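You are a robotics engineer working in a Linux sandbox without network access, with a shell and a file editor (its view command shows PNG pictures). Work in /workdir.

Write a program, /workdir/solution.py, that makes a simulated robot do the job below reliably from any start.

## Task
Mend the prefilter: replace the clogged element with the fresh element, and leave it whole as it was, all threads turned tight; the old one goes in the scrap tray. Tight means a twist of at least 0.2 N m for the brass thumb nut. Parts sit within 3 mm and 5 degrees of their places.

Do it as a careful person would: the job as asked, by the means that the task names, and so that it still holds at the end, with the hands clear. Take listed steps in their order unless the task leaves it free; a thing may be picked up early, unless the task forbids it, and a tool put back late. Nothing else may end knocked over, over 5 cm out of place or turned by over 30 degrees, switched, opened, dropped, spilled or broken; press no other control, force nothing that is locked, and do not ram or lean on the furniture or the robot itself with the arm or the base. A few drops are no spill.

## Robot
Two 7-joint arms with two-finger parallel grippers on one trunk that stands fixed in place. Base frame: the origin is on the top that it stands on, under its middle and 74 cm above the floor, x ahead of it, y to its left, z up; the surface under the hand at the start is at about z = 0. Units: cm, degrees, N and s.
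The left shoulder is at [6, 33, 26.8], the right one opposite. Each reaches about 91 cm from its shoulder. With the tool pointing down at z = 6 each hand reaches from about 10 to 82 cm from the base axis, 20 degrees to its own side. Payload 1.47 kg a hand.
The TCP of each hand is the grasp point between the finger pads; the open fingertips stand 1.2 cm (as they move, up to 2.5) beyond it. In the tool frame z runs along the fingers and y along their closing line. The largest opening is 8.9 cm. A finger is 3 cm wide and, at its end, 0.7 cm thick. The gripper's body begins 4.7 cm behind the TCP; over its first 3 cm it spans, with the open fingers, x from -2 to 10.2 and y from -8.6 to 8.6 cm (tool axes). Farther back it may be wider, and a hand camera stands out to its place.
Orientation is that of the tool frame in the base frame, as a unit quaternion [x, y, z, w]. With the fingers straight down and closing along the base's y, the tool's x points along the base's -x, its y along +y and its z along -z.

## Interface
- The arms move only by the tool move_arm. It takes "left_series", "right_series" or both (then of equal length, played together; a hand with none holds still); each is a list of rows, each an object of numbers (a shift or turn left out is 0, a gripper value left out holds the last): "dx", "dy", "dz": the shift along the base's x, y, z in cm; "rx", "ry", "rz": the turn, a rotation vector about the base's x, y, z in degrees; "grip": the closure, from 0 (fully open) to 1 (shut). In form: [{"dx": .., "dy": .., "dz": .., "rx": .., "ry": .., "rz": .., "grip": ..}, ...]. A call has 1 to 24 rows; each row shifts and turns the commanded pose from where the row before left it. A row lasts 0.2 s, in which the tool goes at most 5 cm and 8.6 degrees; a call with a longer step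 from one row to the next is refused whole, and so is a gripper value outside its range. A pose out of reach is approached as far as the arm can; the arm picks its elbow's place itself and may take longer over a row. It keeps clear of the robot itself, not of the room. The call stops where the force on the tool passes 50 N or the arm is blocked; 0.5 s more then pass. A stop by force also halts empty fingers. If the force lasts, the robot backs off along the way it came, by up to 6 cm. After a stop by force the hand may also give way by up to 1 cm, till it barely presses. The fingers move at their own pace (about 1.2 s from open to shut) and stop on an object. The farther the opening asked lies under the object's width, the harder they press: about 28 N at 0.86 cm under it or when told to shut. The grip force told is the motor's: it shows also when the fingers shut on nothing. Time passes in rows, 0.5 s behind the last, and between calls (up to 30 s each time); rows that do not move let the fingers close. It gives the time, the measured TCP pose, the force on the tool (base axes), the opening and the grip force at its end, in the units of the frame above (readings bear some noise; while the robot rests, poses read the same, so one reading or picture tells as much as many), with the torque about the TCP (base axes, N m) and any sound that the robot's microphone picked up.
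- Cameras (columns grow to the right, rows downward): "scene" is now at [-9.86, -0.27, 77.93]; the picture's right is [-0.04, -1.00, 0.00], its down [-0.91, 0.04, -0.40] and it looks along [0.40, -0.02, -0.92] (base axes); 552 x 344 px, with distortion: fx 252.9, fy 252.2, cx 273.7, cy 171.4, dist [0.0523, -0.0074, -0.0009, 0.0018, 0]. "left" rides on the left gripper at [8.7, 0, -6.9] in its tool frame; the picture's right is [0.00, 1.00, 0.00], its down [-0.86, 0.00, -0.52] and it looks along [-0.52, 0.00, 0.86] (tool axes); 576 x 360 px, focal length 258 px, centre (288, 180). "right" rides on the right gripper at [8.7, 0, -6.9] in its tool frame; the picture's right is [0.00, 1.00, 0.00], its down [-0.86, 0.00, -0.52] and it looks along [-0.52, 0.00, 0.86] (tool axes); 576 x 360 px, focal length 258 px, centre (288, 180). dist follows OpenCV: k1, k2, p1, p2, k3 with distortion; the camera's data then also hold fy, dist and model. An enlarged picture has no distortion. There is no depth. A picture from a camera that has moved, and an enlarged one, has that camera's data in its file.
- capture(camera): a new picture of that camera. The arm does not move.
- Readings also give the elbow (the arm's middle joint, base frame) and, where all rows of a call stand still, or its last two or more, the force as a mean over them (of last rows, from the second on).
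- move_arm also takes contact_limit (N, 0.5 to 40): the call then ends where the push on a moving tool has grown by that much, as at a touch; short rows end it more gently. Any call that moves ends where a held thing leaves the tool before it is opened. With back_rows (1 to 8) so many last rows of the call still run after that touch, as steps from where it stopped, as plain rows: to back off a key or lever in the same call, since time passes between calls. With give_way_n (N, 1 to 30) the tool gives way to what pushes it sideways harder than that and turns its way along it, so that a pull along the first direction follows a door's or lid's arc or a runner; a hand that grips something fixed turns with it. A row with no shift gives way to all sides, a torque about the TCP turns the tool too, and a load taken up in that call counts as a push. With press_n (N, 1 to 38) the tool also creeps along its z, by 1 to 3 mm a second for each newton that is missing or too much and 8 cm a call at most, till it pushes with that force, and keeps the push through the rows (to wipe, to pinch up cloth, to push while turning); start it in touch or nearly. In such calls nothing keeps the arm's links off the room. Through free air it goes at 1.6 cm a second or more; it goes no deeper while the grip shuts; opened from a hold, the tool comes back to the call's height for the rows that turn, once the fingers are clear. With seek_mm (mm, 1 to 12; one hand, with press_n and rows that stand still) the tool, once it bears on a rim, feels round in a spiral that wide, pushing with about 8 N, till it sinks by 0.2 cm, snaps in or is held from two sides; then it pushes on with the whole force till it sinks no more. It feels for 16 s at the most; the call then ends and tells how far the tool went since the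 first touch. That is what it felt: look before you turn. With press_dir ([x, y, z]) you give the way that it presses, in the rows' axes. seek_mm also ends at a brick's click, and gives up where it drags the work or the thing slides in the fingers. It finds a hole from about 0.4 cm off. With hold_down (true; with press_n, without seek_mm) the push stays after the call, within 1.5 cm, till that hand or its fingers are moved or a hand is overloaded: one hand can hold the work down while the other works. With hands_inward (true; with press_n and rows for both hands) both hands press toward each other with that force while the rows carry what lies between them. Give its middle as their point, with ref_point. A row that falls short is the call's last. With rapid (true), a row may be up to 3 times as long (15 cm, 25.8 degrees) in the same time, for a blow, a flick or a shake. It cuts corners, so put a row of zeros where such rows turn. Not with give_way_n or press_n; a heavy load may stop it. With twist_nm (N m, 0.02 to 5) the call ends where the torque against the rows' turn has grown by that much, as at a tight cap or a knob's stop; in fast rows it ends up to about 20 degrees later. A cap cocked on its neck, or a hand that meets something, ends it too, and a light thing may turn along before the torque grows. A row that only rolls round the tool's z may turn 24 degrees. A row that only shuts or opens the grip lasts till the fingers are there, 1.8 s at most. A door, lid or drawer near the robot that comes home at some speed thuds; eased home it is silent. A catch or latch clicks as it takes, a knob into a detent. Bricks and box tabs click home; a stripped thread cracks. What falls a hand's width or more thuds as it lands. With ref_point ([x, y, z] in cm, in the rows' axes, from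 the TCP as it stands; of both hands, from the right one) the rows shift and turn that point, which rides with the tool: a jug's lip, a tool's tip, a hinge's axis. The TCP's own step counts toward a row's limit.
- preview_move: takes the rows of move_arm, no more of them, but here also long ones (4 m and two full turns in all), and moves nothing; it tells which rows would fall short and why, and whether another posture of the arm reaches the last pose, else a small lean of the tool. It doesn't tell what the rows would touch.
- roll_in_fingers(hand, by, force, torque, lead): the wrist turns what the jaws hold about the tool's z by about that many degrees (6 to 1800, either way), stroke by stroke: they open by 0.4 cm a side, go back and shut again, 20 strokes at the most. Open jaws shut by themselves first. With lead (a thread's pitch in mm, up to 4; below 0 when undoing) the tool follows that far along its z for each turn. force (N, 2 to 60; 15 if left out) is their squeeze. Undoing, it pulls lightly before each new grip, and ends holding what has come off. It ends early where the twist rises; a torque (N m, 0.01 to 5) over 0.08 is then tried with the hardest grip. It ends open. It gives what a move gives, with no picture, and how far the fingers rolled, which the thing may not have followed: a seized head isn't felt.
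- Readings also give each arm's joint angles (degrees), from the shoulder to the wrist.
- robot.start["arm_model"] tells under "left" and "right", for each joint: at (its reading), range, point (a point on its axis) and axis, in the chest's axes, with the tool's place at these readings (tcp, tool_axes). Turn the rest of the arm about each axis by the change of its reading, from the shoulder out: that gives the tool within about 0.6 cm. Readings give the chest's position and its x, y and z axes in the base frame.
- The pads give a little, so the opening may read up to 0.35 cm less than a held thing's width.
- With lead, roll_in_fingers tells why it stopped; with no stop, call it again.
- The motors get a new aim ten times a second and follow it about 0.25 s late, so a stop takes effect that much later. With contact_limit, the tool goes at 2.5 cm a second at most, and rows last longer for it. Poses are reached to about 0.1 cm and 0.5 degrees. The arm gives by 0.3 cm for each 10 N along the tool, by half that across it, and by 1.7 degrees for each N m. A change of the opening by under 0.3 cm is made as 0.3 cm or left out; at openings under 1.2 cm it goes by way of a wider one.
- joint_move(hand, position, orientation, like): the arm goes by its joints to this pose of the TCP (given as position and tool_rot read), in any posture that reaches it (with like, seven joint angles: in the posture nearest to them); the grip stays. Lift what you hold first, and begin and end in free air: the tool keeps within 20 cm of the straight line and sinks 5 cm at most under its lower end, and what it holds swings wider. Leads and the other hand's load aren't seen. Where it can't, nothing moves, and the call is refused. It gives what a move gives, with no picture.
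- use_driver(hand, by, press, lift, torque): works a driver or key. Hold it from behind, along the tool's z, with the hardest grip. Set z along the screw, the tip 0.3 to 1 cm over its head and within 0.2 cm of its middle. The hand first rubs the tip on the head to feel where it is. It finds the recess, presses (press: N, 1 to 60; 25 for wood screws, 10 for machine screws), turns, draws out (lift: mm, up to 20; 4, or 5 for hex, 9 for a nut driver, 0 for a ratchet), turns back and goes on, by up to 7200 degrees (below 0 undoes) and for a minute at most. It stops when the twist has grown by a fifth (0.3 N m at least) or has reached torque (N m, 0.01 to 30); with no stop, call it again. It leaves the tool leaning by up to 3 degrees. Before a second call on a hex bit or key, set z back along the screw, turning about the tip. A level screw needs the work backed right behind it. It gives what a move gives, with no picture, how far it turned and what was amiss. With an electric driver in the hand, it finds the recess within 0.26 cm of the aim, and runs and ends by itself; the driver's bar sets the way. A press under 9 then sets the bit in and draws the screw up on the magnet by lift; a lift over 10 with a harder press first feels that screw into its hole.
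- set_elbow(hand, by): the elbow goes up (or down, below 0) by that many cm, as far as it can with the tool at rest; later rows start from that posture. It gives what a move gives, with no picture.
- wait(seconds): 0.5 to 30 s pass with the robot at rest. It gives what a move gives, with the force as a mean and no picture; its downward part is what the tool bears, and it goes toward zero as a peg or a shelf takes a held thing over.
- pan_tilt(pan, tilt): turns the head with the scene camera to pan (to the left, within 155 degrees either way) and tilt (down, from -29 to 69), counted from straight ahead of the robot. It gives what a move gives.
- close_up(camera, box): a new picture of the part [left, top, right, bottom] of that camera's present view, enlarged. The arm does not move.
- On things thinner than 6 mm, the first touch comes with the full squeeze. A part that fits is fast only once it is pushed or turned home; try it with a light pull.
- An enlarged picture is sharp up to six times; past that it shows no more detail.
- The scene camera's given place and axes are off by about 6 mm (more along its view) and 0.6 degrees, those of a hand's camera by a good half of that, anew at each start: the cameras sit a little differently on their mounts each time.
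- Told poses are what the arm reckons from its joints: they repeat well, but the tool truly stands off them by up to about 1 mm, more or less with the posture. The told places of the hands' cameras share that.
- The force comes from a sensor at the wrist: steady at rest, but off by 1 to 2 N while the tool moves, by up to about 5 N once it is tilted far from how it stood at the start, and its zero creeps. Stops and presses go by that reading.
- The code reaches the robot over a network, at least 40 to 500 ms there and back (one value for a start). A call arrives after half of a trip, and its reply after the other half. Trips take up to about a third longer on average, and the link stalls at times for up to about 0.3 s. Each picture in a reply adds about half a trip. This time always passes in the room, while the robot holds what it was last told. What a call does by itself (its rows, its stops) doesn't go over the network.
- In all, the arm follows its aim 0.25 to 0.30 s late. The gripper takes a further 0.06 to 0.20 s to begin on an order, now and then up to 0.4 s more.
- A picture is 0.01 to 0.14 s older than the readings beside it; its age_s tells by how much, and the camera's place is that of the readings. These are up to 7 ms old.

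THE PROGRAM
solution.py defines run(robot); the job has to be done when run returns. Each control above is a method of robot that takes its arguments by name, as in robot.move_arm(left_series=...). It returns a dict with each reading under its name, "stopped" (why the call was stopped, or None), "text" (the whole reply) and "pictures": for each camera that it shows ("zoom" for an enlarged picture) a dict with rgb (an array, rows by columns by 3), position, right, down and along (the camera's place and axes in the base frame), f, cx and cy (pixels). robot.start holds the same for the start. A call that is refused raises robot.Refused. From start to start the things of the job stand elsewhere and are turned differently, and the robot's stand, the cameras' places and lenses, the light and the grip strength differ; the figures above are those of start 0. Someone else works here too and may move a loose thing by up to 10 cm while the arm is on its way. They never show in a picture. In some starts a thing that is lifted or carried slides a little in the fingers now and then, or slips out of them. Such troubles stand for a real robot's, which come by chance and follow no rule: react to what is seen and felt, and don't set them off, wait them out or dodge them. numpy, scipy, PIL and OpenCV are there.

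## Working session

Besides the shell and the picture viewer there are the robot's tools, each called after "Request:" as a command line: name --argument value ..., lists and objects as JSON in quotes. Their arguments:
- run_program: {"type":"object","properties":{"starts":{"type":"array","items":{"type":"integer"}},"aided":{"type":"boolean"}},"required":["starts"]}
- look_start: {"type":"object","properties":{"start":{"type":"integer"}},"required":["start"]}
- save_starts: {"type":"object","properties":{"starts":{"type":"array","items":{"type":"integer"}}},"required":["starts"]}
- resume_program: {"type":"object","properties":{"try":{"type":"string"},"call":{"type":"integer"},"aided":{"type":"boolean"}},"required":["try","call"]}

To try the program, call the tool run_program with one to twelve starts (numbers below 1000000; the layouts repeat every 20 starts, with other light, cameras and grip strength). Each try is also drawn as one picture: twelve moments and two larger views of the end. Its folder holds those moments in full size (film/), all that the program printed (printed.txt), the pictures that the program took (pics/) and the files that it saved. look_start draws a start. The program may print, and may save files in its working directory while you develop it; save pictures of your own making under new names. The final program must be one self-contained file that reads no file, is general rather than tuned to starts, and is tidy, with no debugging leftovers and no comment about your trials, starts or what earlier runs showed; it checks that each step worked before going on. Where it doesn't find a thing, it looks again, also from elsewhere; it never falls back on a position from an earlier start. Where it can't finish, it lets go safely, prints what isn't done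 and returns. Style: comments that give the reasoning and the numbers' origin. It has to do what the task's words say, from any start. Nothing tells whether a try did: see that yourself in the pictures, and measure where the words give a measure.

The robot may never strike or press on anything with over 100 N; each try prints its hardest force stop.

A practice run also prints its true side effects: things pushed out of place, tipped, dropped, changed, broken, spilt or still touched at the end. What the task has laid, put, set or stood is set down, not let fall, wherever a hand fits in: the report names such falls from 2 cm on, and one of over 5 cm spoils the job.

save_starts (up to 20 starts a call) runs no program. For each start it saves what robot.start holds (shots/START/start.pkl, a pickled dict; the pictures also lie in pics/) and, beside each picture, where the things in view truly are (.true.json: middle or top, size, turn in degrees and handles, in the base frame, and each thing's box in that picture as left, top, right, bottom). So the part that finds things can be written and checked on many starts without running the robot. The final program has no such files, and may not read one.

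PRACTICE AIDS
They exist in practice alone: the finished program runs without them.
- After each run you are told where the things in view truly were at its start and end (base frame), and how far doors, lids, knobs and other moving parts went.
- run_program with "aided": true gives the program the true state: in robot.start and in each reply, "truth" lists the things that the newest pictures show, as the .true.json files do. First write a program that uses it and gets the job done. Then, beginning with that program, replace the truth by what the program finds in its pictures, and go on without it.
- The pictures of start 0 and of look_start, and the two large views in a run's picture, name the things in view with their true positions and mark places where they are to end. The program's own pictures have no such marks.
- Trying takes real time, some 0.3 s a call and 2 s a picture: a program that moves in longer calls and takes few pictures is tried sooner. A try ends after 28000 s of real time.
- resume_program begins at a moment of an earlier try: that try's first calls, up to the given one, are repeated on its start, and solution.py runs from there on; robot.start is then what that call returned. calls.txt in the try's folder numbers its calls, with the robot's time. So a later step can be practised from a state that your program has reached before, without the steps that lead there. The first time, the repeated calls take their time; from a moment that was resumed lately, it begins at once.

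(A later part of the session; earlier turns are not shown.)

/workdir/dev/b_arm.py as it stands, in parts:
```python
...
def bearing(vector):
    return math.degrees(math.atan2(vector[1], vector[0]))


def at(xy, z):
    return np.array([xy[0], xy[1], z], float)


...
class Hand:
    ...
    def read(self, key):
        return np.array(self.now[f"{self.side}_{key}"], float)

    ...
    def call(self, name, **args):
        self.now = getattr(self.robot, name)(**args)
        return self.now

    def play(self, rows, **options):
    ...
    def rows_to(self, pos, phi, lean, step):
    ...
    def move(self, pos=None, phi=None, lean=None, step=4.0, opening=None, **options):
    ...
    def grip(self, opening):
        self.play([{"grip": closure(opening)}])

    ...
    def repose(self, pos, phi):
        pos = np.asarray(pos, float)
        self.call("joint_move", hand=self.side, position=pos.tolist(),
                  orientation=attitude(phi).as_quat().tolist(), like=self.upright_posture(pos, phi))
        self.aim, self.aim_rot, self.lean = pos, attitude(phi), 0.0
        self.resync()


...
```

```bash
cd /workdir; ls; ls dev runs; cat dev/a_head.py dev/b_arm.py; ls runs/014_start20 runs/014_start21
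```

```text
dev
mont.py
ortho.py
pics
runs
shots
solution.py
start0
tab.py
dev:
a_head.py
b_arm.py
e1.py
lib.py
lib2.py
probe.py

runs:
002_start1
003_start12
004_start12
005_start12
006_start0
007_start0
008_start0
009_start0
010_start0
011_start0
012_start0
013_start10
013_start6
013_start8
014_start20
014_start21
014_start22
014_start23
014_start24
014_start25
014_start26
014_start27
014_start28
014_start29
014_start30
014_start31
import math

import cv2
import numpy as np
from scipy.optimize import least_squares
from scipy.spatial.transform import Rotation

OPEN = 8.88
SHOULDER = {"left": np.array([6.0, 33.0]), "right": np.array([6.0, -33.0])}
DOWN = Rotation.from_quat([0, 1, 0, 0])


class Trouble(Exception):
    """A step did not go as planned."""


def wrap(angle):
    return (angle + 180.0) % 360.0 - 180.0


def unit(angle):
    return np.array([math.cos(math.radians(angle)), math.sin(math.radians(angle))])


def bearing(vector):
    return math.degrees(math.atan2(vector[1], vector[0]))


def at(xy, z):
    return np.array([xy[0], xy[1], z], float)


def attitude(phi, lean=0.0):
    return Rotation.from_euler("yz", [lean, phi - 180.0], degrees=True) * DOWN


class Hand:
    def __init__(self, robot, side):
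        self.robot, self.side, self.now = robot, side, robot.start
        self.aim, self.aim_rot = self.pos, self.rot
        self.lean = 0.0

    def read(self, key):
        return np.array(self.now[f"{self.side}_{key}"], float)

    pos = property(lambda self: self.read("position"))
    rot = property(lambda self: Rotation.from_quat(self.read("tool_rot")))
    force = property(lambda self: self.read("wrist_force"))
    width = property(lambda self: float(self.read("gripper_width")))
    joints = property(lambda self: self.read("joint angles"))

    def outward(self, xy):
        return bearing(np.asarray(xy)[:2] - SHOULDER[self.side])

    @property
    def phi(self):
        roll = self.joints[6] * (1 if self.side == "left" else -1)
        rough = self.outward(self.pos) + roll
        return rough + wrap(bearing(self.aim_rot.apply([0, 1, 0])) + 90.0 - rough)

    def call(self, name, **args):
        self.now = getattr(self.robot, name)(**args)
        return self.now

    def play(self, rows, **options):
        for first in range(0, len(rows), 24):
            part = rows[first:first + 24]
            self.call("move_arm", **{f"{self.side}_series": part}, **options)
            for row in part:
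                self.aim = self.aim + [row.get(k, 0.0) for k in ("dx", "dy", "dz")]
                turn = [row.get(k, 0.0) for k in ("rx", "ry", "rz")]
                self.aim_rot = Rotation.from_rotvec(turn, degrees=True) * self.aim_rot
            self.resync()
            if self.now["stopped"]:
                break
        return self.now["stopped"]

    def resync(self):
        give = 0.08 + 0.035 * np.linalg.norm(self.force) * (not self.now["stopped"])
        self.aim = np.clip(self.aim, self.pos - give, self.pos + give)
        off = (self.aim_rot * self.rot.inv()).as_rotvec(degrees=True)
        off = np.where(abs(off) > 1.0, 0.0, np.clip(off, -0.4, 0.4))
        self.aim_rot = Rotation.from_rotvec(off, degrees=True) * self.rot

    def rows_to(self, pos, phi, lean, step):
        phi0, lean0 = self.phi, self.lean
        shift = pos - self.aim
        count = max(1, math.ceil(np.linalg.norm(shift) / step),
                    math.ceil(math.hypot(phi - phi0, lean - lean0) / 7.5))
        rows, last = [], self.aim_rot
        for k in range(1, count + 1):
            rot = attitude(phi0 + (phi - phi0) * k / count, lean0 + (lean - lean0) * k / count)
            values = [*(shift / count), *(rot * last.inv()).as_rotvec(degrees=True)]
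            rows.append(dict(zip(("dx", "dy", "dz", "rx", "ry", "rz"), map(float, values))))
            last = rot
        return rows

    def move(self, pos=None, phi=None, lean=None, step=4.0, opening=None, **options):
        pos = self.aim.copy() if pos is None else np.asarray(pos, float)
        phi = self.phi if phi is None else phi
        lean = self.lean if lean is None else lean
        rows = self.rows_to(pos, phi, lean, step)
        if opening is not None:
            rows[0]["grip"] = closure(opening)
        stopped = self.play(rows, **options)
        self.lean = math.degrees(math.asin(np.clip(-self.rot.apply([1, 0, 0])[2] * -1, -1, 1))) if stopped else lean
        if stopped or np.linalg.norm(self.pos - pos) > 0.6:
            raise Trouble(stopped or "a pose is out of reach")

    def grip(self, opening):
        self.play([{"grip": closure(opening)}])

    def upright_posture(self, pos, phi):
        upper, fore = 29.77, 35.2
        out, up = np.linalg.norm(pos[:2] - SHOULDER[self.side]) - 7.6, pos[2] - 2.1
        span, line = math.hypot(out, up), math.degrees(math.atan2(out, up))
        corner = lambda a, b: math.degrees(math.acos(np.clip((a * a + span * span - b * b) / (2 * a * span), -1, 1)))
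        shoulder = line - corner(upper, fore) - 10.16
        elbow = line + corner(fore, upper) + 12.7 - shoulder
        mirror = -1 if self.side == "left" else 1
        azimuth = self.outward(pos)
        return [mirror * azimuth, shoulder, 0.0, elbow, 0.0, 180 - shoulder - elbow, mirror * wrap(azimuth - phi)]

    def repose(self, pos, phi):
        pos = np.asarray(pos, float)
        self.call("joint_move", hand=self.side, position=pos.tolist(),
                  orientation=attitude(phi).as_quat().tolist(), like=self.upright_posture(pos, phi))
        self.aim, self.aim_rot, self.lean = pos, attitude(phi), 0.0
        self.resync()


def closure(opening):
    return float(np.clip(1.0 - opening / OPEN, 0.0, 1.0))

runs/014_start20:
calls.txt
data.pkl
film
film.png
pics
printed.txt
solution.py

runs/014_start21:
calls.txt
data.pkl
film
film.png
pics
printed.txt
solution.py
```

```bash
cd /workdir; cat dev/probe.py; cat ortho.py; cat mont.py; cat tab.py
```

```text
import pickle
np.set_printoptions(suppress=True,precision=2)
def px(p,P):
    d=np.array(P,float)-p['position']; z=d@p['along']
    return p['cx']+p['f']*(d@p['right'])/z, p['cy']+p['f']*(d@p['down'])/z
def run(robot):
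    L=Hand(robot,'left'); R=Hand(robot,'right'); T={}; DATA=[]
    def note(r):
        for t in r.get('truth',[]):
            if 'centre' in t: T[t['name']]=t
    def snap(cam,tag,P=None,rad=3):
        r=robot.capture(camera=cam); note(r); p=r['pictures'][cam]
        DATA.append((tag,cam,p,R.pos,R.rot.as_quat(),r['truth']))
        for Q in ([] if P is None else P):
            u,v=px(p,Q); hv=max(31,int(p['f']*rad/np.linalg.norm(np.array(Q)-p['position']))); hu=int(hv*1.6)
            H,W=p['rgb'].shape[:2]; hv=min(hv,H//2); hu=min(hu,W//2)
            u=int(np.clip(u,hu,W-hu)); v=int(np.clip(v,hv,H-hv))
            z=robot.close_up(camera=cam,box=[u-hu,v-hv,u+hu,v+hv])['pictures']['zoom']
            DATA.append((tag,cam+'zoom',z,R.pos,R.rot.as_quat(),r['truth']))
    def say(tag):
        e=[l for l in R.now['text'].split('\n') if not l.startswith(('left','right_','right joints','chest','head','time'))]
        print(tag,R.now['time'],R.pos,'w',R.width,'F',R.force,'J',R.joints.round(),e or '')
    note(robot.start)
    L.move([36,48,36],L.phi+(-70 if L.joints[6]>0 else 90))
    L.repose([11,82,32],85)
    R.move(R.pos+[0,0,3],135)
    R.move([20,-20,40],90); say('clear'); print(L.joints.round())
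    R.repose(R.aim,90)
    robot.pan_tilt(pan=8,tilt=62)
    snap('scene','survey')
    C=np.array(T['filter cover']['centre'][:2]); N=[C+s*4.8*unit(45) for s in (-1,1)]
    snap('scene','survey',[at(C,6),T['fresh element']['centre']],8)
    snap('scene','survey',[[24,4,0]],26)
    R.move(at(C,36),135)
    for phi,z in ((135,24),(45,22),(-30,30)):
        R.move(at(C,z),phi); snap('right','cal',[at(n,13) for n in N],2.2)
    R.move(at(C,22),135)
    spots=[C+14*unit(135)+5*unit(45),C+14*unit(135)-3*unit(45)]
    try:
      for k in range(4):
        E=np.array(T['fresh element']['centre'][:2])
        for i in range(3):
            phi=135 if (E-C)@unit(135)>-3 or k else (170 if (E-C)@unit(45)<0 else 45)
            if E[0]<20 and k==0: phi=100 if E[1]>5 else 20
            R.move(at(E,21),phi,opening=6)
            snap('right','hover',[at(E,3)],5)
            E2=np.array(T['fresh element']['centre'][:2])
            if np.linalg.norm(E2-E)<0.3: break
            print('MOVED',E,E2); E=E2
        if T['fresh element']['tilt']>10: break
        if k==0 and np.linalg.norm(E-C)<15 and (E-C)@unit(135)<-3 and phi==170: R.move(phi=45)
        R.move(at(E,9)); snap('right','near',[at(E,4)],3.5); E2=np.array(T['fresh element']['centre'][:2])
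        if np.linalg.norm(E2-E)>0.3: print('MOVED late',E,E2); R.move(at(E,21)); continue
        R.move(at(E,5.8),step=1); R.grip(2.7); say('grip')
        try:
            S=spots[k%2]
            for P,ph in ((at(E,21),None),(at(S,21),135),(at(S,7),None)):
                R.move(P,ph,step=3); snap('right','held',[R.pos+[0,0,-1.5]] if P[2]==7 else None,3.5); t=T['fresh element']
                print('  held',R.now['time'],R.rot.inv().apply(np.array(t['centre'])-R.pos),t['tilt'],R.width)
            R.play([dict(dz=-0.15)]*20,contact_limit=4); say('down')
        except Trouble as e:
            say('TROUBLE'); snap('right','lost'); print(T['fresh element']); robot.wait(seconds=2);snap('right','lost'); print(T['fresh element'])
        R.grip(6); R.move(at(R.pos,21))
    except Trouble as e: say('END '+str(e))
    pickle.dump(DATA,open('data.pkl','wb'))
import pickle,cv2,numpy as np,sys
def proj(p,P):
    d=P-p['position']; z=d@p['along']; x=d@p['right']/z; y=d@p['down']/z
    if 'dist' in p:
        k1,k2,p1,p2,k3=p['dist']; r2=x*x+y*y; g=1+k1*r2+k2*r2*r2+k3*r2**3
        x,y=x*g+2*p1*x*y+p2*(r2+2*x*x), y*g+p1*(r2+2*y*y)+2*p2*x*y
    return p['cx']+p['f']*x, p['cy']+p.get('fy',p['f'])*y
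if __name__=='__main__':
    ims=[]
    for s in (0,5,10,16,12,13):
        p=pickle.load(open(f'shots/{s}/start.pkl','rb'))['pictures']['scene']
        X,Y=np.meshgrid(np.arange(95,-25,-0.2),np.arange(70,-70,-0.2),indexing='ij')
        u,v=proj(p,np.stack([X,Y,0*X],-1))
        im=cv2.remap(p['rgb'],u.astype('f4'),v.astype('f4'),cv2.INTER_CUBIC)
        for x in range(-20,95,10): cv2.line(im,(0,(95-x)*5),(700,(95-x)*5),(90,90,90),1); cv2.putText(im,str(x),(0,(95-x)*5),0,.4,(255,255,0))
        for y in range(-60,70,10): cv2.line(im,((70-y)*5,0),((70-y)*5,600),(90,90,90),1); cv2.putText(im,str(y),((70-y)*5,10),0,.4,(255,255,0))
        ims.append(im)
    cv2.imwrite('pics/m.png',np.vstack([np.hstack(ims[:3]),np.hstack(ims[3:])])[...,::-1])
import sys,glob
from PIL import Image, ImageDraw
out=sys.argv[1]; cols=int(sys.argv[2]); fs=[f for a in sys.argv[3:] for f in sorted(glob.glob(a))]
ims=[Image.open(f).convert('RGB') for f in fs]
w=max(i.width for i in ims); h=max(i.height for i in ims)
W=Image.new('RGB',(w*cols,h*((len(ims)+cols-1)//cols)))
for k,i in enumerate(ims):
    ImageDraw.Draw(i).text((3,3),fs[k].replace('runs/','').replace('pics/',''),fill=(255,255,0))
    W.paste(i,(w*(k%cols),h*(k//cols)))
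W.save(out)
import json,pickle,glob,sys
for s in (map(int,sys.argv[1:]) if len(sys.argv)>1 else range(20)):
    d=pickle.load(open(f'shots/{s}/start.pkl','rb'))
    T={}
    for c in ('scene','left','right'):
        for o in json.load(open(f'shots/{s}/pics/000_{c}.true.json'))['things']:
            T[o['name']]=o
    def f(n):
        o=T.get(n)
        return f"{n[:6]} {o['centre'][:2]} y{o['yaw']}" if o else n+' -'
    print(s,'L',d['left_position'],'R',d['right_position'],'|',*[f(n) for n in ('filter cover','fresh element','scrap tray','leaflet')], set(T)-{'filter cover','fresh element','scrap tray','leaflet','scrap','brass thumb nut','clogged element'})
```

```bash
cd /workdir; python3 tab.py; ls -la runs/014_start*/data.pkl; cat start0/pics/000_scene.json | head -50; python3 -c "
import pickle,json
d=pickle.load(open('shots/0/start.pkl','rb'))
print(d.keys()); print(json.dumps(d['arm_model'],default=lambda o:o.tolist())[:3000])"
```

```text
0 L [38.66, 25.44, 31.26] R [31.89, -2.49, 37.53] | filter [26.5, 10.2] y-135.0 fresh  [31.3, 3.0] y113.0 scrap  [17.3, -11.7] y-135.0 leafle [65.2, 19.3] y-156.0 set()
1 L [43.41, 47.19, 30.17] R [39.01, -3.06, 32.73] | filter [26.5, 10.2] y-135.0 fresh  [19.2, 19.4] y123.0 scrap  [17.3, -11.7] y-135.0 leafle [66.2, 17.5] y-120.0 set()
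2 L [38.38, 25.99, 33.43] R [46.15, -2.63, 37.78] | filter [26.5, 10.2] y-135.0 fresh  [17.3, 5.1] y15.0 scrap tray - leafle [56.8, 7.0] y-145.0 set()
3 L [33.28, 20.69, 39.3] R [38.26, -8.26, 34.43] | filter [26.5, 10.2] y-135.0 fresh  [32.2, 0.4] y-172.0 scrap  [17.3, -11.7] y-135.0 leafle [55.4, 2.8] y-135.0 set()
4 L [33.48, 20.28, 38.48] R [38.27, -8.25, 35.9] | filter [26.5, 10.2] y-135.0 fresh  [17.1, 0.8] y151.0 scrap  [17.3, -11.7] y-135.0 leafle [61.3, 20.1] y-121.0 set()
5 L [32.99, 37.16, 37.24] R [49.68, 0.44, 29.71] | filter [33.6, 17.3] y-135.0 fresh  [35.4, 1.6] y132.0 scrap  [24.4, -4.6] y-135.0 leafle [59.5, 5.9] y-134.0 set()
6 L [33.14, 20.87, 39.95] R [31.73, -4.38, 38.35] | filter [23.0, 6.7] y-135.0 fresh  [33.3, 12.9] y-24.0 scrap  [13.4, -10.5] y-148.0 leafle [60.8, 10.7] y-126.0 set()
7 L [39.62, 34.55, 31.69] R [46.28, 1.04, 29.5] | filter [26.5, 10.2] y-135.0 fresh  [16.4, 9.5] y180.0 scrap  [15.9, -4.9] y-132.0 leafle [58.0, 6.0] y-138.0 set()
8 L [35.37, 29.85, 34.9] R [49.61, -6.71, 35.77] | filter [30.1, 13.8] y-135.0 fresh  [31.4, -1.1] y-61.0 scrap tray - leafle [60.7, 11.5] y-144.0 set()
9 L [39.53, 24.02, 32.44] R [37.56, -11.16, 37.31] | filter [26.5, 10.2] y-135.0 fresh  [27.4, -4.0] y-52.0 scrap  [17.3, -11.7] y-135.0 leafle [64.6, 17.2] y-125.0 set()
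10 L [40.88, 49.71, 38.84] R [46.22, -1.65, 34.87] | filter [33.6, 17.3] y-135.0 fresh  [11.3, 10.2] y146.0 scrap  [24.4, -4.6] y-135.0 leafle [56.4, 13.6] y-149.0 set()
11 L [32.05, 22.61, 37.42] R [38.84, -4.74, 33.43] | filter [26.5, 10.2] y-135.0 fresh  [14.8, 10.8] y179.0 scrap  [17.3, -11.7] y-135.0 leafle [50.9, 6.6] y-127.0 set()
12 L [37.3, 27.37, 31.79] R [38.88, -4.49, 31.93] | filter [26.5, 10.3] y-135.0 fresh  [12.1, 1.3] y31.0 scrap  [17.3, -11.7] y-135.0 leafle [51.0, 1.1] y-138.0 set()
13 L [36.25, 36.37, 33.73] R [38.79, -5.24, 34.83] | filter [26.5, 10.2] y-135.0 fresh  [37.7, 16.0] y89.0 scrap  [21.1, -6.0] y110.0 leafle [65.3, 15.3] y-139.0 set()
14 L [39.62, 29.54, 34.5] R [39.03, -3.04, 30.85] | filter [26.5, 10.2] y-135.0 fresh  [13.0, 13.1] y52.0 scrap  [17.3, -11.7] y-135.0 leafle [64.6, 16.9] y-123.0 set()
15 L [39.45, 24.23, 40.22] R [46.05, -4.79, 34.56] | filter [23.0, 6.7] y-135.0 fresh  [19.3, 12.0] y-70.0 scrap tray - leafle [49.8, 6.3] y-130.0 set()
16 L [36.9, 27.93, 36.75] R [37.97, -9.6, 34.08] | filter [23.0, 6.7] y-135.0 fresh  [32.7, 2.3] y-5.0 scrap  [12.7, -6.8] y-43.0 leafle [57.1, 4.5] y-139.0 set()
17 L [41.29, 39.61, 33.28] R [46.21, -2.55, 38.42] | filter [26.5, 10.2] y-135.0 fresh  [19.1, 15.4] y-136.0 scrap tray - leafle [59.7, 10.3] y-139.0 set()
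18 L [33.64, 20.03, 36.02] R [31.86, -3.38, 39.93] | filter [26.5, 10.2] y-135.0 fresh  [30.4, -3.7] y-151.0 scrap  [17.3, -11.7] y-135.0 leafle [60.9, 18.6] y-123.0 set()
19 L [34.74, 30.56, 38.76] R [39.06, -2.25, 40.15] | filter [30.1, 13.8] y-135.0 fresh  [27.4, 19.3] y139.0 scrap  [20.9, -8.1] y-135.0 leaflet - set()
-rw-r--r-- 1 agent agent 11538106 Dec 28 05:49 runs/014_start20/data.pkl
-rw-r--r-- 1 agent agent  9045543 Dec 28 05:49 runs/014_start21/data.pkl
-rw-r--r-- 1 agent agent 10291964 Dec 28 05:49 runs/014_start22/data.pkl
-rw-r--r-- 1 agent agent 15901901 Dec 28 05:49 runs/014_start23/data.pkl
-rw-r--r-- 1 agent agent 20888278 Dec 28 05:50 runs/014_start24/data.pkl
-rw-r--r-- 1 agent agent 20265553 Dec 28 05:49 runs/014_start25/data.pkl
-rw-r--r-- 1 agent agent 14655622 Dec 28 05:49 runs/014_start26/data.pkl
-rw-r--r-- 1 agent agent 19642416 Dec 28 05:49 runs/014_start27/data.pkl
-rw-r--r-- 1 agent agent 13409343 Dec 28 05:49 runs/014_start28/data.pkl
-rw-r--r-- 1 agent agent 20264997 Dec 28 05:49 runs/014_start29/data.pkl
-rw-r--r-- 1 agent agent 15901623 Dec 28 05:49 runs/014_start30/data.pkl
-rw-r--r-- 1 agent agent 15901901 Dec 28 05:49 runs/014_start31/data.pkl
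{"position": [-9.86, -0.27, 77.93], "right": [-0.0441, -0.999, 0.0], "down": [-0.9149, 0.0404, -0.4017], "along": [0.4013, -0.0177, -0.9158], "f": 252.9, "cx": 273.7, "cy": 171.4, "fy": 252.2, "dist": [0.0523, -0.0074, -0.0009, 0.0018, 0], "model": "radial", "age_s": 0.043}dict_keys(['stopped', 'text', 'time', 'left_position', 'left_tool_rot', 'left_wrist_force', 'left_ft_torque', 'left_gripper_width', 'left_finger_force', 'left_joint angles', 'left_elbow', 'right_position', 'right_tool_rot', 'right_wrist_force', 'right_ft_torque', 'right_gripper_width', 'right_finger_force', 'right_joint angles', 'right_elbow', 'chest position', 'chest axes', 'head pan, tilt', 'pictures', 'arm_model'])
{"left": {"at": [67.87, -39.87, -39.64, 128.22, -24.25, 85.01, -142.4], "range": [[-175.0, 175.0], [-116.0, 118.0], [-175.0, 175.0], [-3.0, 181.0], [-175.0, 175.0], [-95.0, 178.0], [-175.0, 175.0]], "point": [[6.0, 33.0, 0.0], [6.0, 33.0, 0.0], [-1.08, 50.4, 22.49], [3.19, 48.79, 25.08], [32.64, 30.08, 29.14], [32.64, 30.08, 29.14], [38.65, 25.44, 19.44]], "axis": [[0.0, 0.0, -1.0], [0.9263, 0.3767, 0.0], [0.2415, -0.5938, -0.7675], [0.5289, 0.7437, -0.409], [-0.7886, 0.6087, 0.087], [0.611, 0.7916, 0.0003], [-0.0001, -0.0002, 1.0]], "slides": [false, false, false, false, false, false, false], "tcp": [38.66, 25.44, 4.46], "tool_axes": [[-1.0, 0.0011, -0.0001], [0.0011, 1.0, 0.0002], [0.0001, 0.0002, -1.0]]}, "right": {"at": [70.44, -15.27, -17.37, 107.79, -4.55, 86.8, -126.11], "range": [[-175.0, 175.0], [-116.0, 118.0], [-175.0, 175.0], [-3.0, 181.0], [-175.0, 175.0], [-95.0, 178.0], [-175.0, 175.0]], "point": [[6.0, -33.0, 0.0], [6.0, -33.0, 0.0], [3.42, -40.27, 28.27], [6.51, -36.24, 29.59], [27.41, -8.63, 35.4], [27.41, -8.63, 35.4], [31.89, -2.49, 25.71]], "axis": [[0.0, 0.0, 1.0], [-0.9423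, 0.3348, 0.0], [-0.0882, -0.2482, 0.9647], [-0.8028, 0.591, 0.0787], [0.5884, 0.8067, -0.0555], [-0.8079, 0.5893, -0.0006], [0.0007, 0.0, -1.0]], "slides": [false, false, false, false, false, false, false], "tcp": [31.9, -2.49, 10.73], "tool_axes": [[-1.0, -0.0001, -0.0007], [-0.0001, 1.0, 0.0], [0.0007, 0.0, -1.0]]}}
```

View /workdir/start0/pics/000_scene.png

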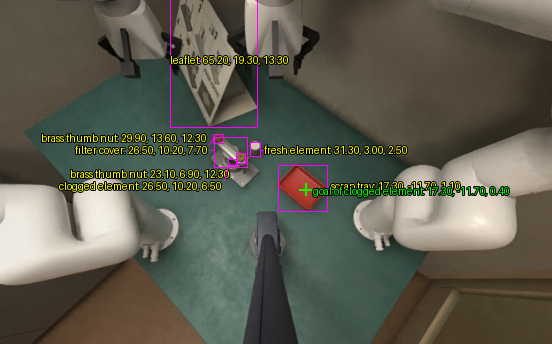

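```bash
cd /workdir; head -c 1500 runs/014_start21/calls.txt; echo; cat runs/014_start21/printed.txt | cut -c1-400; echo; grep -n "joint_move\|repose" runs/013_start10/solution.py | head; grep -n "L\.\(move\|repose\)" runs/013_start10/solution.py runs/009_start0/solution.py; cat runs/013_start10/printed.txt | cut -c1-300 | head -20
```

```text
1 2.6 s move_arm
2 5.9 s joint_move
3 7.8 s move_arm
4 9.7 s move_arm
5 10.8 s joint_move
6 12.1 s pan_tilt
7 12.3 s capture
8 12.5 s capture
9 12.8 s close_up
10 13.0 s close_up
11 13.3 s capture
12 13.5 s close_up
13 16.7 s move_arm
14 19.0 s move_arm
15 19.1 s capture
16 19.4 s close_up
17 19.7 s close_up
18 22.9 s move_arm
19 23.0 s capture
20 23.3 s close_up
21 23.5 s close_up
22 26.3 s move_arm
23 26.5 s capture
24 26.7 s close_up
25 27.0 s close_up
26 32.2 s move_arm
27 33.7 s move_arm

clear 9.7 [ 19.92 -19.99  39.93] w 8.88 F [ 0.  -0.2 -0.3] J [ 27. -53.   7. 128.   6. 104. -58.] 
[-76.   3.  -9.  99.   0.  79.   1.]
END a pose is out of reach 33.7 [21.61 16.42 21.41] w 6.0 F [-0.1 -0.3 -0.5] J [ 54.  10.  19. 107.  -4.  63. -37.] ['right hand out of reach, approached as far as the arm can: row 4 (row 4: the arm would meet the other arm; short by 1.6 cm and 5.0 degrees)']

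98:    r=a.b.call('joint_move',hand=a.h,position=[float(x) for x in P],orientation=[float(x) for x in cam(phi).as_quat()],like=like)
```

```bash
cd /workdir; cat > dev/e2.py <<'EOF'
np.set_printoptions(suppress=True,precision=1)
def run(robot):
    L=Hand(robot,'left'); R=Hand(robot,'right')
    def test(tag):
        print('==',tag,L.pos,L.joints.round(),L.read('elbow'))
        for phi in (45,90,135):
            out=[]
            for tgt in ((19.2,19.4,6),(19.2,19.4,21),(27.4,19.3,21),(29,25,21),(13,13,6),(13,13,21),(11.3,10.2,21)):
                rows=R.rows_to(np.array(tgt,float),phi,0,3.0)[:24]
                t=robot.preview_move(right_series=rows)['text']
                out.append('ok' if 'every row is in reach' in t else 'NO')
                if out[-1]=='NO' and not seen: seen.append(1); print(t[:500])
            print(phi,out)
    seen=[]
    R.move(R.pos+[0,0,3],135)
    R.move([28,0,30],90); R.repose(R.aim,90)
    L.move([36,48,36])
    test('startlike')
    L.move([36,48,36],L.phi+(-70 if L.joints[6]>0 else 90))
    test('startlike turned')
    for P,ph in (([36,60,34],45),([11,82,32],85),([-20,70,32],125)):
        try: L.repose(P,ph); test(str(P))
        except robot.Refused as e: print('refused',P,e)
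    robot.capture(camera='scene')
EOF
cat dev/a_head.py dev/b_arm.py dev/e2.py > solution.py
```

```text
(no output)
```

Request:
run_program --starts '[1]' --aided true

```text
start 1: the program ran to its end; ended at 28 s after 114 calls; force stops 0; side effects: none; picture: runs/015_start1/film.png
truly, at the start (base frame, cm): fresh element middle [19.2, 19.4, 2.5], turned 123.0 degrees; filter cover middle [26.5, 10.2, 7.7], turned -135.0 degrees; brass thumb nut middle [29.9, 13.6, 12.3], turned -135.0 degrees; brass thumb nut middle [23.1, 6.9, 12.3], turned -135.0 degrees; clogged element middle [26.5, 10.2, 6.5], turned -135.0 degrees; scrap top [17.3, -11.7, 0.4], turned -135.0 degrees; scrap tray middle [17.3, -11.7, 1.1], turned -135.0 degrees; leaflet middle [66.2, 17.5, 13.3], turned -120.0 degrees
truly, at the end (base frame, cm): fresh element middle [19.2, 19.4, 2.5], turned 123.0 degrees; filter cover middle [26.5, 10.2, 7.7], turned -135.0 degrees; brass thumb nut middle [29.9, 13.6, 12.3], turned -135.0 degrees; brass thumb nut middle [23.1, 6.9, 12.3], turned -135.0 degrees; clogged element middle [26.5, 10.2, 6.5], turned -135.0 degrees; scrap top [17.3, -11.7, 0.4], turned -135.0 degrees; scrap tray middle [17.3, -11.7, 1.1], turned -135.0 degrees
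== startlike [36.  48.  36.1] [-54. -30.  20. 121.  10.  87. 143.] [ 1.4 23.7 54.7]
right hand would fall short: row 7, 8 (row 7: the arm would meet the other arm; short by 1.6 cm and 3.0 degrees; no clear posture reaches the last pose from here; it does with the tool turned by [21.0, 21.0, 0.0] degrees about the base axes)
45 ['ok', 'NO', 'ok', 'ok', 'ok', 'ok', 'ok']
90 ['ok', 'NO', 'ok', 'ok', 'ok', 'NO', 'NO']
135 ['ok', 'NO', 'ok', 'ok', 'ok', 'NO', 'ok']
== startlike turned [36. 48. 36.] [-38. -28.   9. 121.   4.  86.  79.] [-0.6 26.8 55.2]
45 ['ok', 'NO', 'ok', 'ok', 'ok', 'ok', 'ok']
90 ['ok', 'ok', 'ok', 'ok', 'ok', 'NO', 'NO']
135 ['ok', 'NO', 'ok', 'ok', 'ok', 'NO', 'ok']
== [36, 60, 34] [36. 60. 34.] [-39. -15.  -2. 114.  -0.  81.   4.] [ 4.1 31.7 56.5]
45 ['ok', 'NO', 'ok', 'ok', 'ok', 'ok', 'ok']
90 ['ok', 'ok', 'ok', 'ok', 'ok', 'NO', 'NO']
135 ['ok', 'NO', 'ok', 'ok', 'ok', 'ok', 'ok']
== [11, 82, 32] [11.1 81.9 32. ] [-72.   3. -12.  99.   1.  79.   0.] [ 6.9 39.5 55.8]
45 ['ok', 'NO', 'ok', 'ok', 'ok', 'ok', 'ok']
90 ['ok', 'NO', 'ok', 'ok', 'ok', 'ok', 'ok']
135 ['ok', 'NO', 'ok', 'ok', 'ok', 'ok', 'ok']
== [-20, 70, 32] [-20.   69.9  32. ] [-118.   -6.   -6.  108.   -1.   78.    1.] [ 4.4 34.8 56.5]
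45 ['ok', 'ok', 'ok', 'ok', 'ok', 'ok', 'ok']
90 ['ok', 'ok', 'ok', 'ok', 'ok', 'ok', 'ok']
135 ['ok', 'ok', 'ok', 'ok', 'ok', 'ok', 'ok']
```

```bash
cd /workdir; cat > dev/e3.py <<'EOF'
np.set_printoptions(suppress=True,precision=2)
def run(robot):
    L=Hand(robot,'left'); R=Hand(robot,'right')
    def nuts():
        r=robot.capture(camera='right')
        return sorted([t for t in r['truth'] if 'nut' in t['name']],key=lambda t:t['centre'][0])
    def extra(): return [l for l in R.now['text'].split('\n') if not l.startswith(('left','right_','right joints','chest','head','time'))] or ''
    L.move([36,48,36],L.phi+(-70 if L.joints[6]>0 else 90))
    L.repose([11,82,32],85); L.repose([-22,78,32],122)
    for pan,tilt in ((70,25),(130,25)):
        robot.pan_tilt(pan=pan,tilt=tilt); robot.capture(camera='scene')
    R.move(R.pos+[0,0,3],135)
    R.move([26,8,30],135); R.repose(R.aim,135)
    N=nuts(); print(N[0])
    P=np.array(N[0]['centre'][:2])
    R.move(at(P,18),opening=3.8); R.move(at(P,14.4),step=1)
    print('free',R.force,R.read('ft_torque'),R.pos)
    R.grip(0); print('grip',R.force,R.read('ft_torque'),R.pos,R.width,R.read('finger_force'))
    def step(d,n):
        for k in range(n):
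            R.play([dict(rz=d),{},{},{}])
            t=nuts()[0]
            print(f"{bearing(R.rot.apply([1,0,0])):.1f} yaw {t['yaw']} Tz {R.read('ft_torque')[2]:.2f} F",R.force,extra())
    step(-3,14)
    step(3,16)
EOF
cat dev/a_head.py dev/b_arm.py dev/e3.py > solution.py
```

```text
(no output)
```

Request:
run_program --starts '[0]' --aided true

```text
start 0: the program ran to its end; ended at 90 s after 74 calls; force stops 0; side effects: sf nut is still touched; picture: runs/016_start0/film.png
truly, at the start (base frame, cm): fresh element middle [31.3, 3.0, 2.5], turned 113.0 degrees; filter cover middle [26.5, 10.2, 7.7], turned -135.0 degrees; brass thumb nut middle [29.9, 13.6, 12.3], turned -135.0 degrees; brass thumb nut middle [23.1, 6.9, 12.3], turned -135.0 degrees; clogged element middle [26.5, 10.2, 6.5], turned -135.0 degrees; scrap top [17.3, -11.7, 0.4], turned -135.0 degrees; leaflet middle [65.2, 19.3, 13.3], turned -156.0 degrees; scrap tray middle [17.3, -11.7, 1.1], turned -135.0 degrees
truly, at the end (base frame, cm): fresh element middle [31.3, 3.0, 2.5], turned 113.0 degrees; filter cover middle [26.5, 10.2, 7.7], turned -135.0 degrees; brass thumb nut middle [29.9, 13.6, 12.3], turned -135.0 degrees; brass thumb nut middle [23.1, 6.9, 12.3], turned -116.0 degrees; clogged element middle [26.5, 10.2, 6.5], turned -135.0 degrees; scrap top [17.3, -11.7, 0.4], turned -135.0 degrees; scrap tray middle [17.3, -11.7, 1.1], turned -135.0 degrees; leaflet middle [65.2, 19.3, 13.3], turned -156.0 degrees
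{'name': 'brass thumb nut', 'centre': [23.1, 6.9, 12.3], 'size': [2.6, 2.6, 1.8], 'yaw': -135.0, 'tilt': 0, 'foot_top_z': [11.4, 13.2]}
free [0.  0.  0.4] [0.   0.   0.01] [23.08  6.95 14.39]
grip [-0.4 -0.9  0.9] [ 0.05  0.06 -0.01] [23.07  6.92 14.41] 2.6 27.5
132.4 yaw -137.0 Tz 0.17 F [0.2 0.2 0.6] 
129.1 yaw -138.0 Tz 0.12 F [0.2 1.1 0. ] 
126.1 yaw -138.0 Tz 0.05 F [0.2 0.5 0.1] 
123.1 yaw -138.0 Tz 0.03 F [ 0.1 -0.4  0.2] 
120.0 yaw -138.0 Tz -0.02 F [0.1 0.4 0.2] 
117.1 yaw -139.0 Tz 0.09 F [0.6 1.8 0.1] 
114.4 yaw -140.0 Tz 0.10 F [-1.3  2.7  0.1] 
111.2 yaw -143.0 Tz 0.17 F [-0.2  0.2  0.7] 
108.4 yaw -145.0 Tz 0.26 F [0.  0.3 0. ] 
105.4 yaw -148.0 Tz 0.16 F [0.2 0.4 0.1] 
102.5 yaw -150.0 Tz 0.27 F [-0.2  0.3  0.4] 
99.4 yaw -151.0 Tz 0.23 F [-1.5  2.2  0.4] 
96.2 yaw -152.0 Tz 0.14 F [-0.4 -0.7  0.2] 
93.3 yaw -152.0 Tz 0.04 F [ 0.2  0.7 -0.1] 
96.0 yaw -152.0 Tz -0.03 F [ 0.  -0.5  0.8] 
99.0 yaw -152.0 Tz 0.08 F [-0.3  0.1 -0.1] 
101.9 yaw -152.0 Tz -0.13 F [-0.2  0.   0.2] 
104.7 yaw -151.0 Tz -0.15 F [-0.8 -1.3  1.4] 
107.7 yaw -149.0 Tz -0.08 F [-0.1  0.5  0.3] 
110.9 yaw -146.0 Tz -0.13 F [-0.2  0.   0.1] 
113.9 yaw -143.0 Tz -0.06 F [-0.5 -0.5  0.3] 
116.9 yaw -140.0 Tz -0.08 F [-0.3  0.   0.6] 
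119.8 yaw -137.0 Tz -0.08 F [-0.1  0.   0.2] 
122.8 yaw -134.0 Tz -0.06 F [0.2 0.  0. ] 
126.1 yaw -131.0 Tz -0.07 F [ 0.1 -0.3  0.2] 
129.1 yaw -128.0 Tz -0.02 F [-0.2 -0.2  0. ] 
132.1 yaw -125.0 Tz 0.03 F [-1.  -2.1  2. ] 
135.0 yaw -122.0 Tz 0.00 F [-0.5  0.1  0.2] 
137.9 yaw -119.0 Tz 0.02 F [0.5 0.5 0.2] 
141.0 yaw -116.0 Tz 0.02 F [ 0.1 -0.2  0.2]
```

```bash
cd /workdir; ls runs/016_start0/pics | head -5; python3 mont.py pics/m.png 2 'runs/016_start0/pics/*scene.png'; cat runs/016_start0/calls.txt | head -14
cat > dev/e4.py <<'EOF'
np.set_printoptions(suppress=True,precision=2)
def run(robot):
    R=Hand(robot,'right')
    def nuts():
        r=robot.capture(camera='right')
        return sorted([t for t in r['truth'] if 'nut' in t['name']],key=lambda t:t['centre'][0])
    def extra(): return [l for l in R.now['text'].split('\n') if not l.startswith(('left','right_','right joints','chest','head','time'))] or ''
    def say(tag): print(tag,R.now['time'],f"phi {bearing(R.rot.apply([1,0,0])):.1f} yaw {nuts()[0]['yaw']} Tz {R.read('ft_torque')[2]:.2f} F",R.force,R.pos,R.width,extra())
    say('start')
    P=R.pos
    R.move(phi=90)
    for tq in (0.2,0.25,0.3,0.4,0.6):
        R.call('roll_in_fingers',hand='right',by=-90*SIGN,torque=tq,lead=1,force=28); R.aim,R.aim_rot=R.pos,R.rot; say(f'roll {tq}')
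        R.move(P,phi=90)
SIGN=-1
EOF
cat dev/a_head.py dev/b_arm.py dev/e4.py > solution.py
```

```text
000_left.json
000_left.png
000_right.json
000_right.png
000_scene.json
1 3.1 s move_arm
2 6.7 s joint_move
3 8.9 s joint_move
4 11.1 s pan_tilt
5 11.4 s capture
6 13.6 s pan_tilt
7 13.9 s capture
8 16.1 s move_arm
9 17.8 s move_arm
10 19.0 s joint_move
11 19.4 s capture
12 21.2 s move_arm
13 22.9 s move_arm
14 24.6 s move_arm
```

View /workdir/pics/m.png

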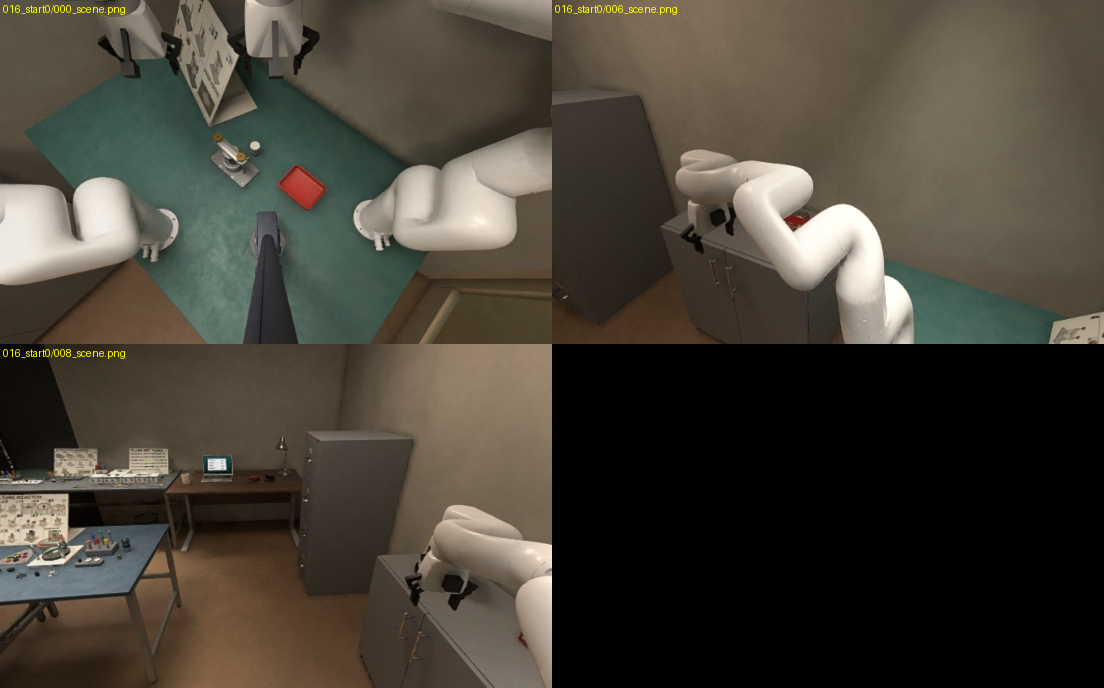

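Request:
resume_program --try "016_start0" --call 13 --aided true

```text
start 0: the program ran to its end; ended at 106 s after 17 calls; force stops 0; side effects: none; picture: runs/017_start0/film.png
truly, at the start (base frame, cm): fresh element middle [31.3, 3.0, 2.5], turned 113.0 degrees; filter cover middle [26.5, 10.2, 7.7], turned -135.0 degrees; brass thumb nut middle [29.9, 13.6, 12.3], turned -135.0 degrees; brass thumb nut middle [23.1, 6.9, 12.3], turned -135.0 degrees; clogged element middle [26.5, 10.2, 6.5], turned -135.0 degrees; scrap top [17.3, -11.7, 0.4], turned -135.0 degrees; leaflet middle [65.2, 19.3, 13.3], turned -156.0 degrees; scrap tray middle [17.3, -11.7, 1.1], turned -135.0 degrees
truly, at the end (base frame, cm): fresh element middle [31.3, 3.0, 2.5], turned 113.0 degrees; filter cover middle [26.5, 10.2, 7.7], turned -135.0 degrees; brass thumb nut middle [29.9, 13.6, 12.3], turned -135.0 degrees; brass thumb nut middle [23.1, 6.9, 12.3], turned -154.0 degrees; clogged element middle [26.5, 10.2, 6.5], turned -135.0 degrees; scrap tray middle [17.3, -11.7, 1.1], turned -135.0 degrees; leaflet middle [65.2, 19.3, 13.3], turned -156.0 degrees
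start 22.9 phi 135.0 yaw -135.0 Tz 0.01 F [0.  0.  0.4] [23.07  6.94 14.4 ] 3.84 
roll 0.2 38.7 phi 74.2 yaw -151.0 Tz 0.01 F [-0.1  0.3  0.1] [23.14  6.97 14.32] 3.84 ['fingers rolled: 10.0', 'strokes: 2', 'stopped: the twist at the wrist rose to the torque asked for']
roll 0.25 54.5 phi 70.6 yaw -151.0 Tz 0.01 F [-0.1 -0.3  0. ] [23.08  6.85 14.44] 3.96 ['fingers rolled: 10.0', 'strokes: 2', 'stopped: the twist at the wrist rose to the torque asked for']
roll 0.3 74.9 phi 0.9 yaw -153.0 Tz 0.01 F [ 0.  -0.2  0. ] [23.02  6.91 14.38] 3.96 ['fingers rolled: 90.0', 'strokes: 3']
roll 0.4 88.8 phi -0.1 yaw -154.0 Tz 0.01 F [ 0.1 -0.3  0.2] [22.99  6.85 14.35] 3.96 ['fingers rolled: 90.0', 'strokes: 2']
roll 0.6 101.7 phi -0.2 yaw -154.0 Tz 0.01 F [ 0.1 -0.7  0. ] [23.17  6.93 14.35] 3.88 ['fingers rolled: 90.0', 'strokes: 2']
```

```bash
cd /workdir; cat > dev/e4.py <<'EOF'
np.set_printoptions(suppress=True,precision=2)
def run(robot):
    R=Hand(robot,'right')
    def nuts():
        r=robot.capture(camera='right')
        return sorted([t for t in r['truth'] if 'nut' in t['name']],key=lambda t:t['centre'][0])
    def extra(): return [l[:90] for l in R.now['text'].split('\n') if not l.startswith(('left','right_','right joints','chest','head','time'))] or ''
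    def say(tag): print(tag,f"phi {bearing(R.rot.apply([1,0,0])):.1f} yaw {nuts()[0]['yaw']} Tz {R.read('ft_torque')[2]:.2f} F",R.force,R.width,extra())
    P=R.pos
    for tq in (0.1,0.15,0.18,0.2,0.22,0.25,0.28,0.3,0.35):
        R.grip(3.8); R.move(P,phi=160); R.grip(0)
        R.play([dict(rz=-4)]*24,twist_nm=tq); say(f'tw {tq}')
    for sp,n in ((23,7),(23,7),(23,7),(10,16),(10,16)):
        R.grip(3.8); R.move(P,phi=170); R.grip(0)
        R.play([dict(rz=-sp)]*n); say(f'fast {sp}')
EOF
cat dev/a_head.py dev/b_arm.py dev/e4.py > solution.py
```

```text
(no output)
```

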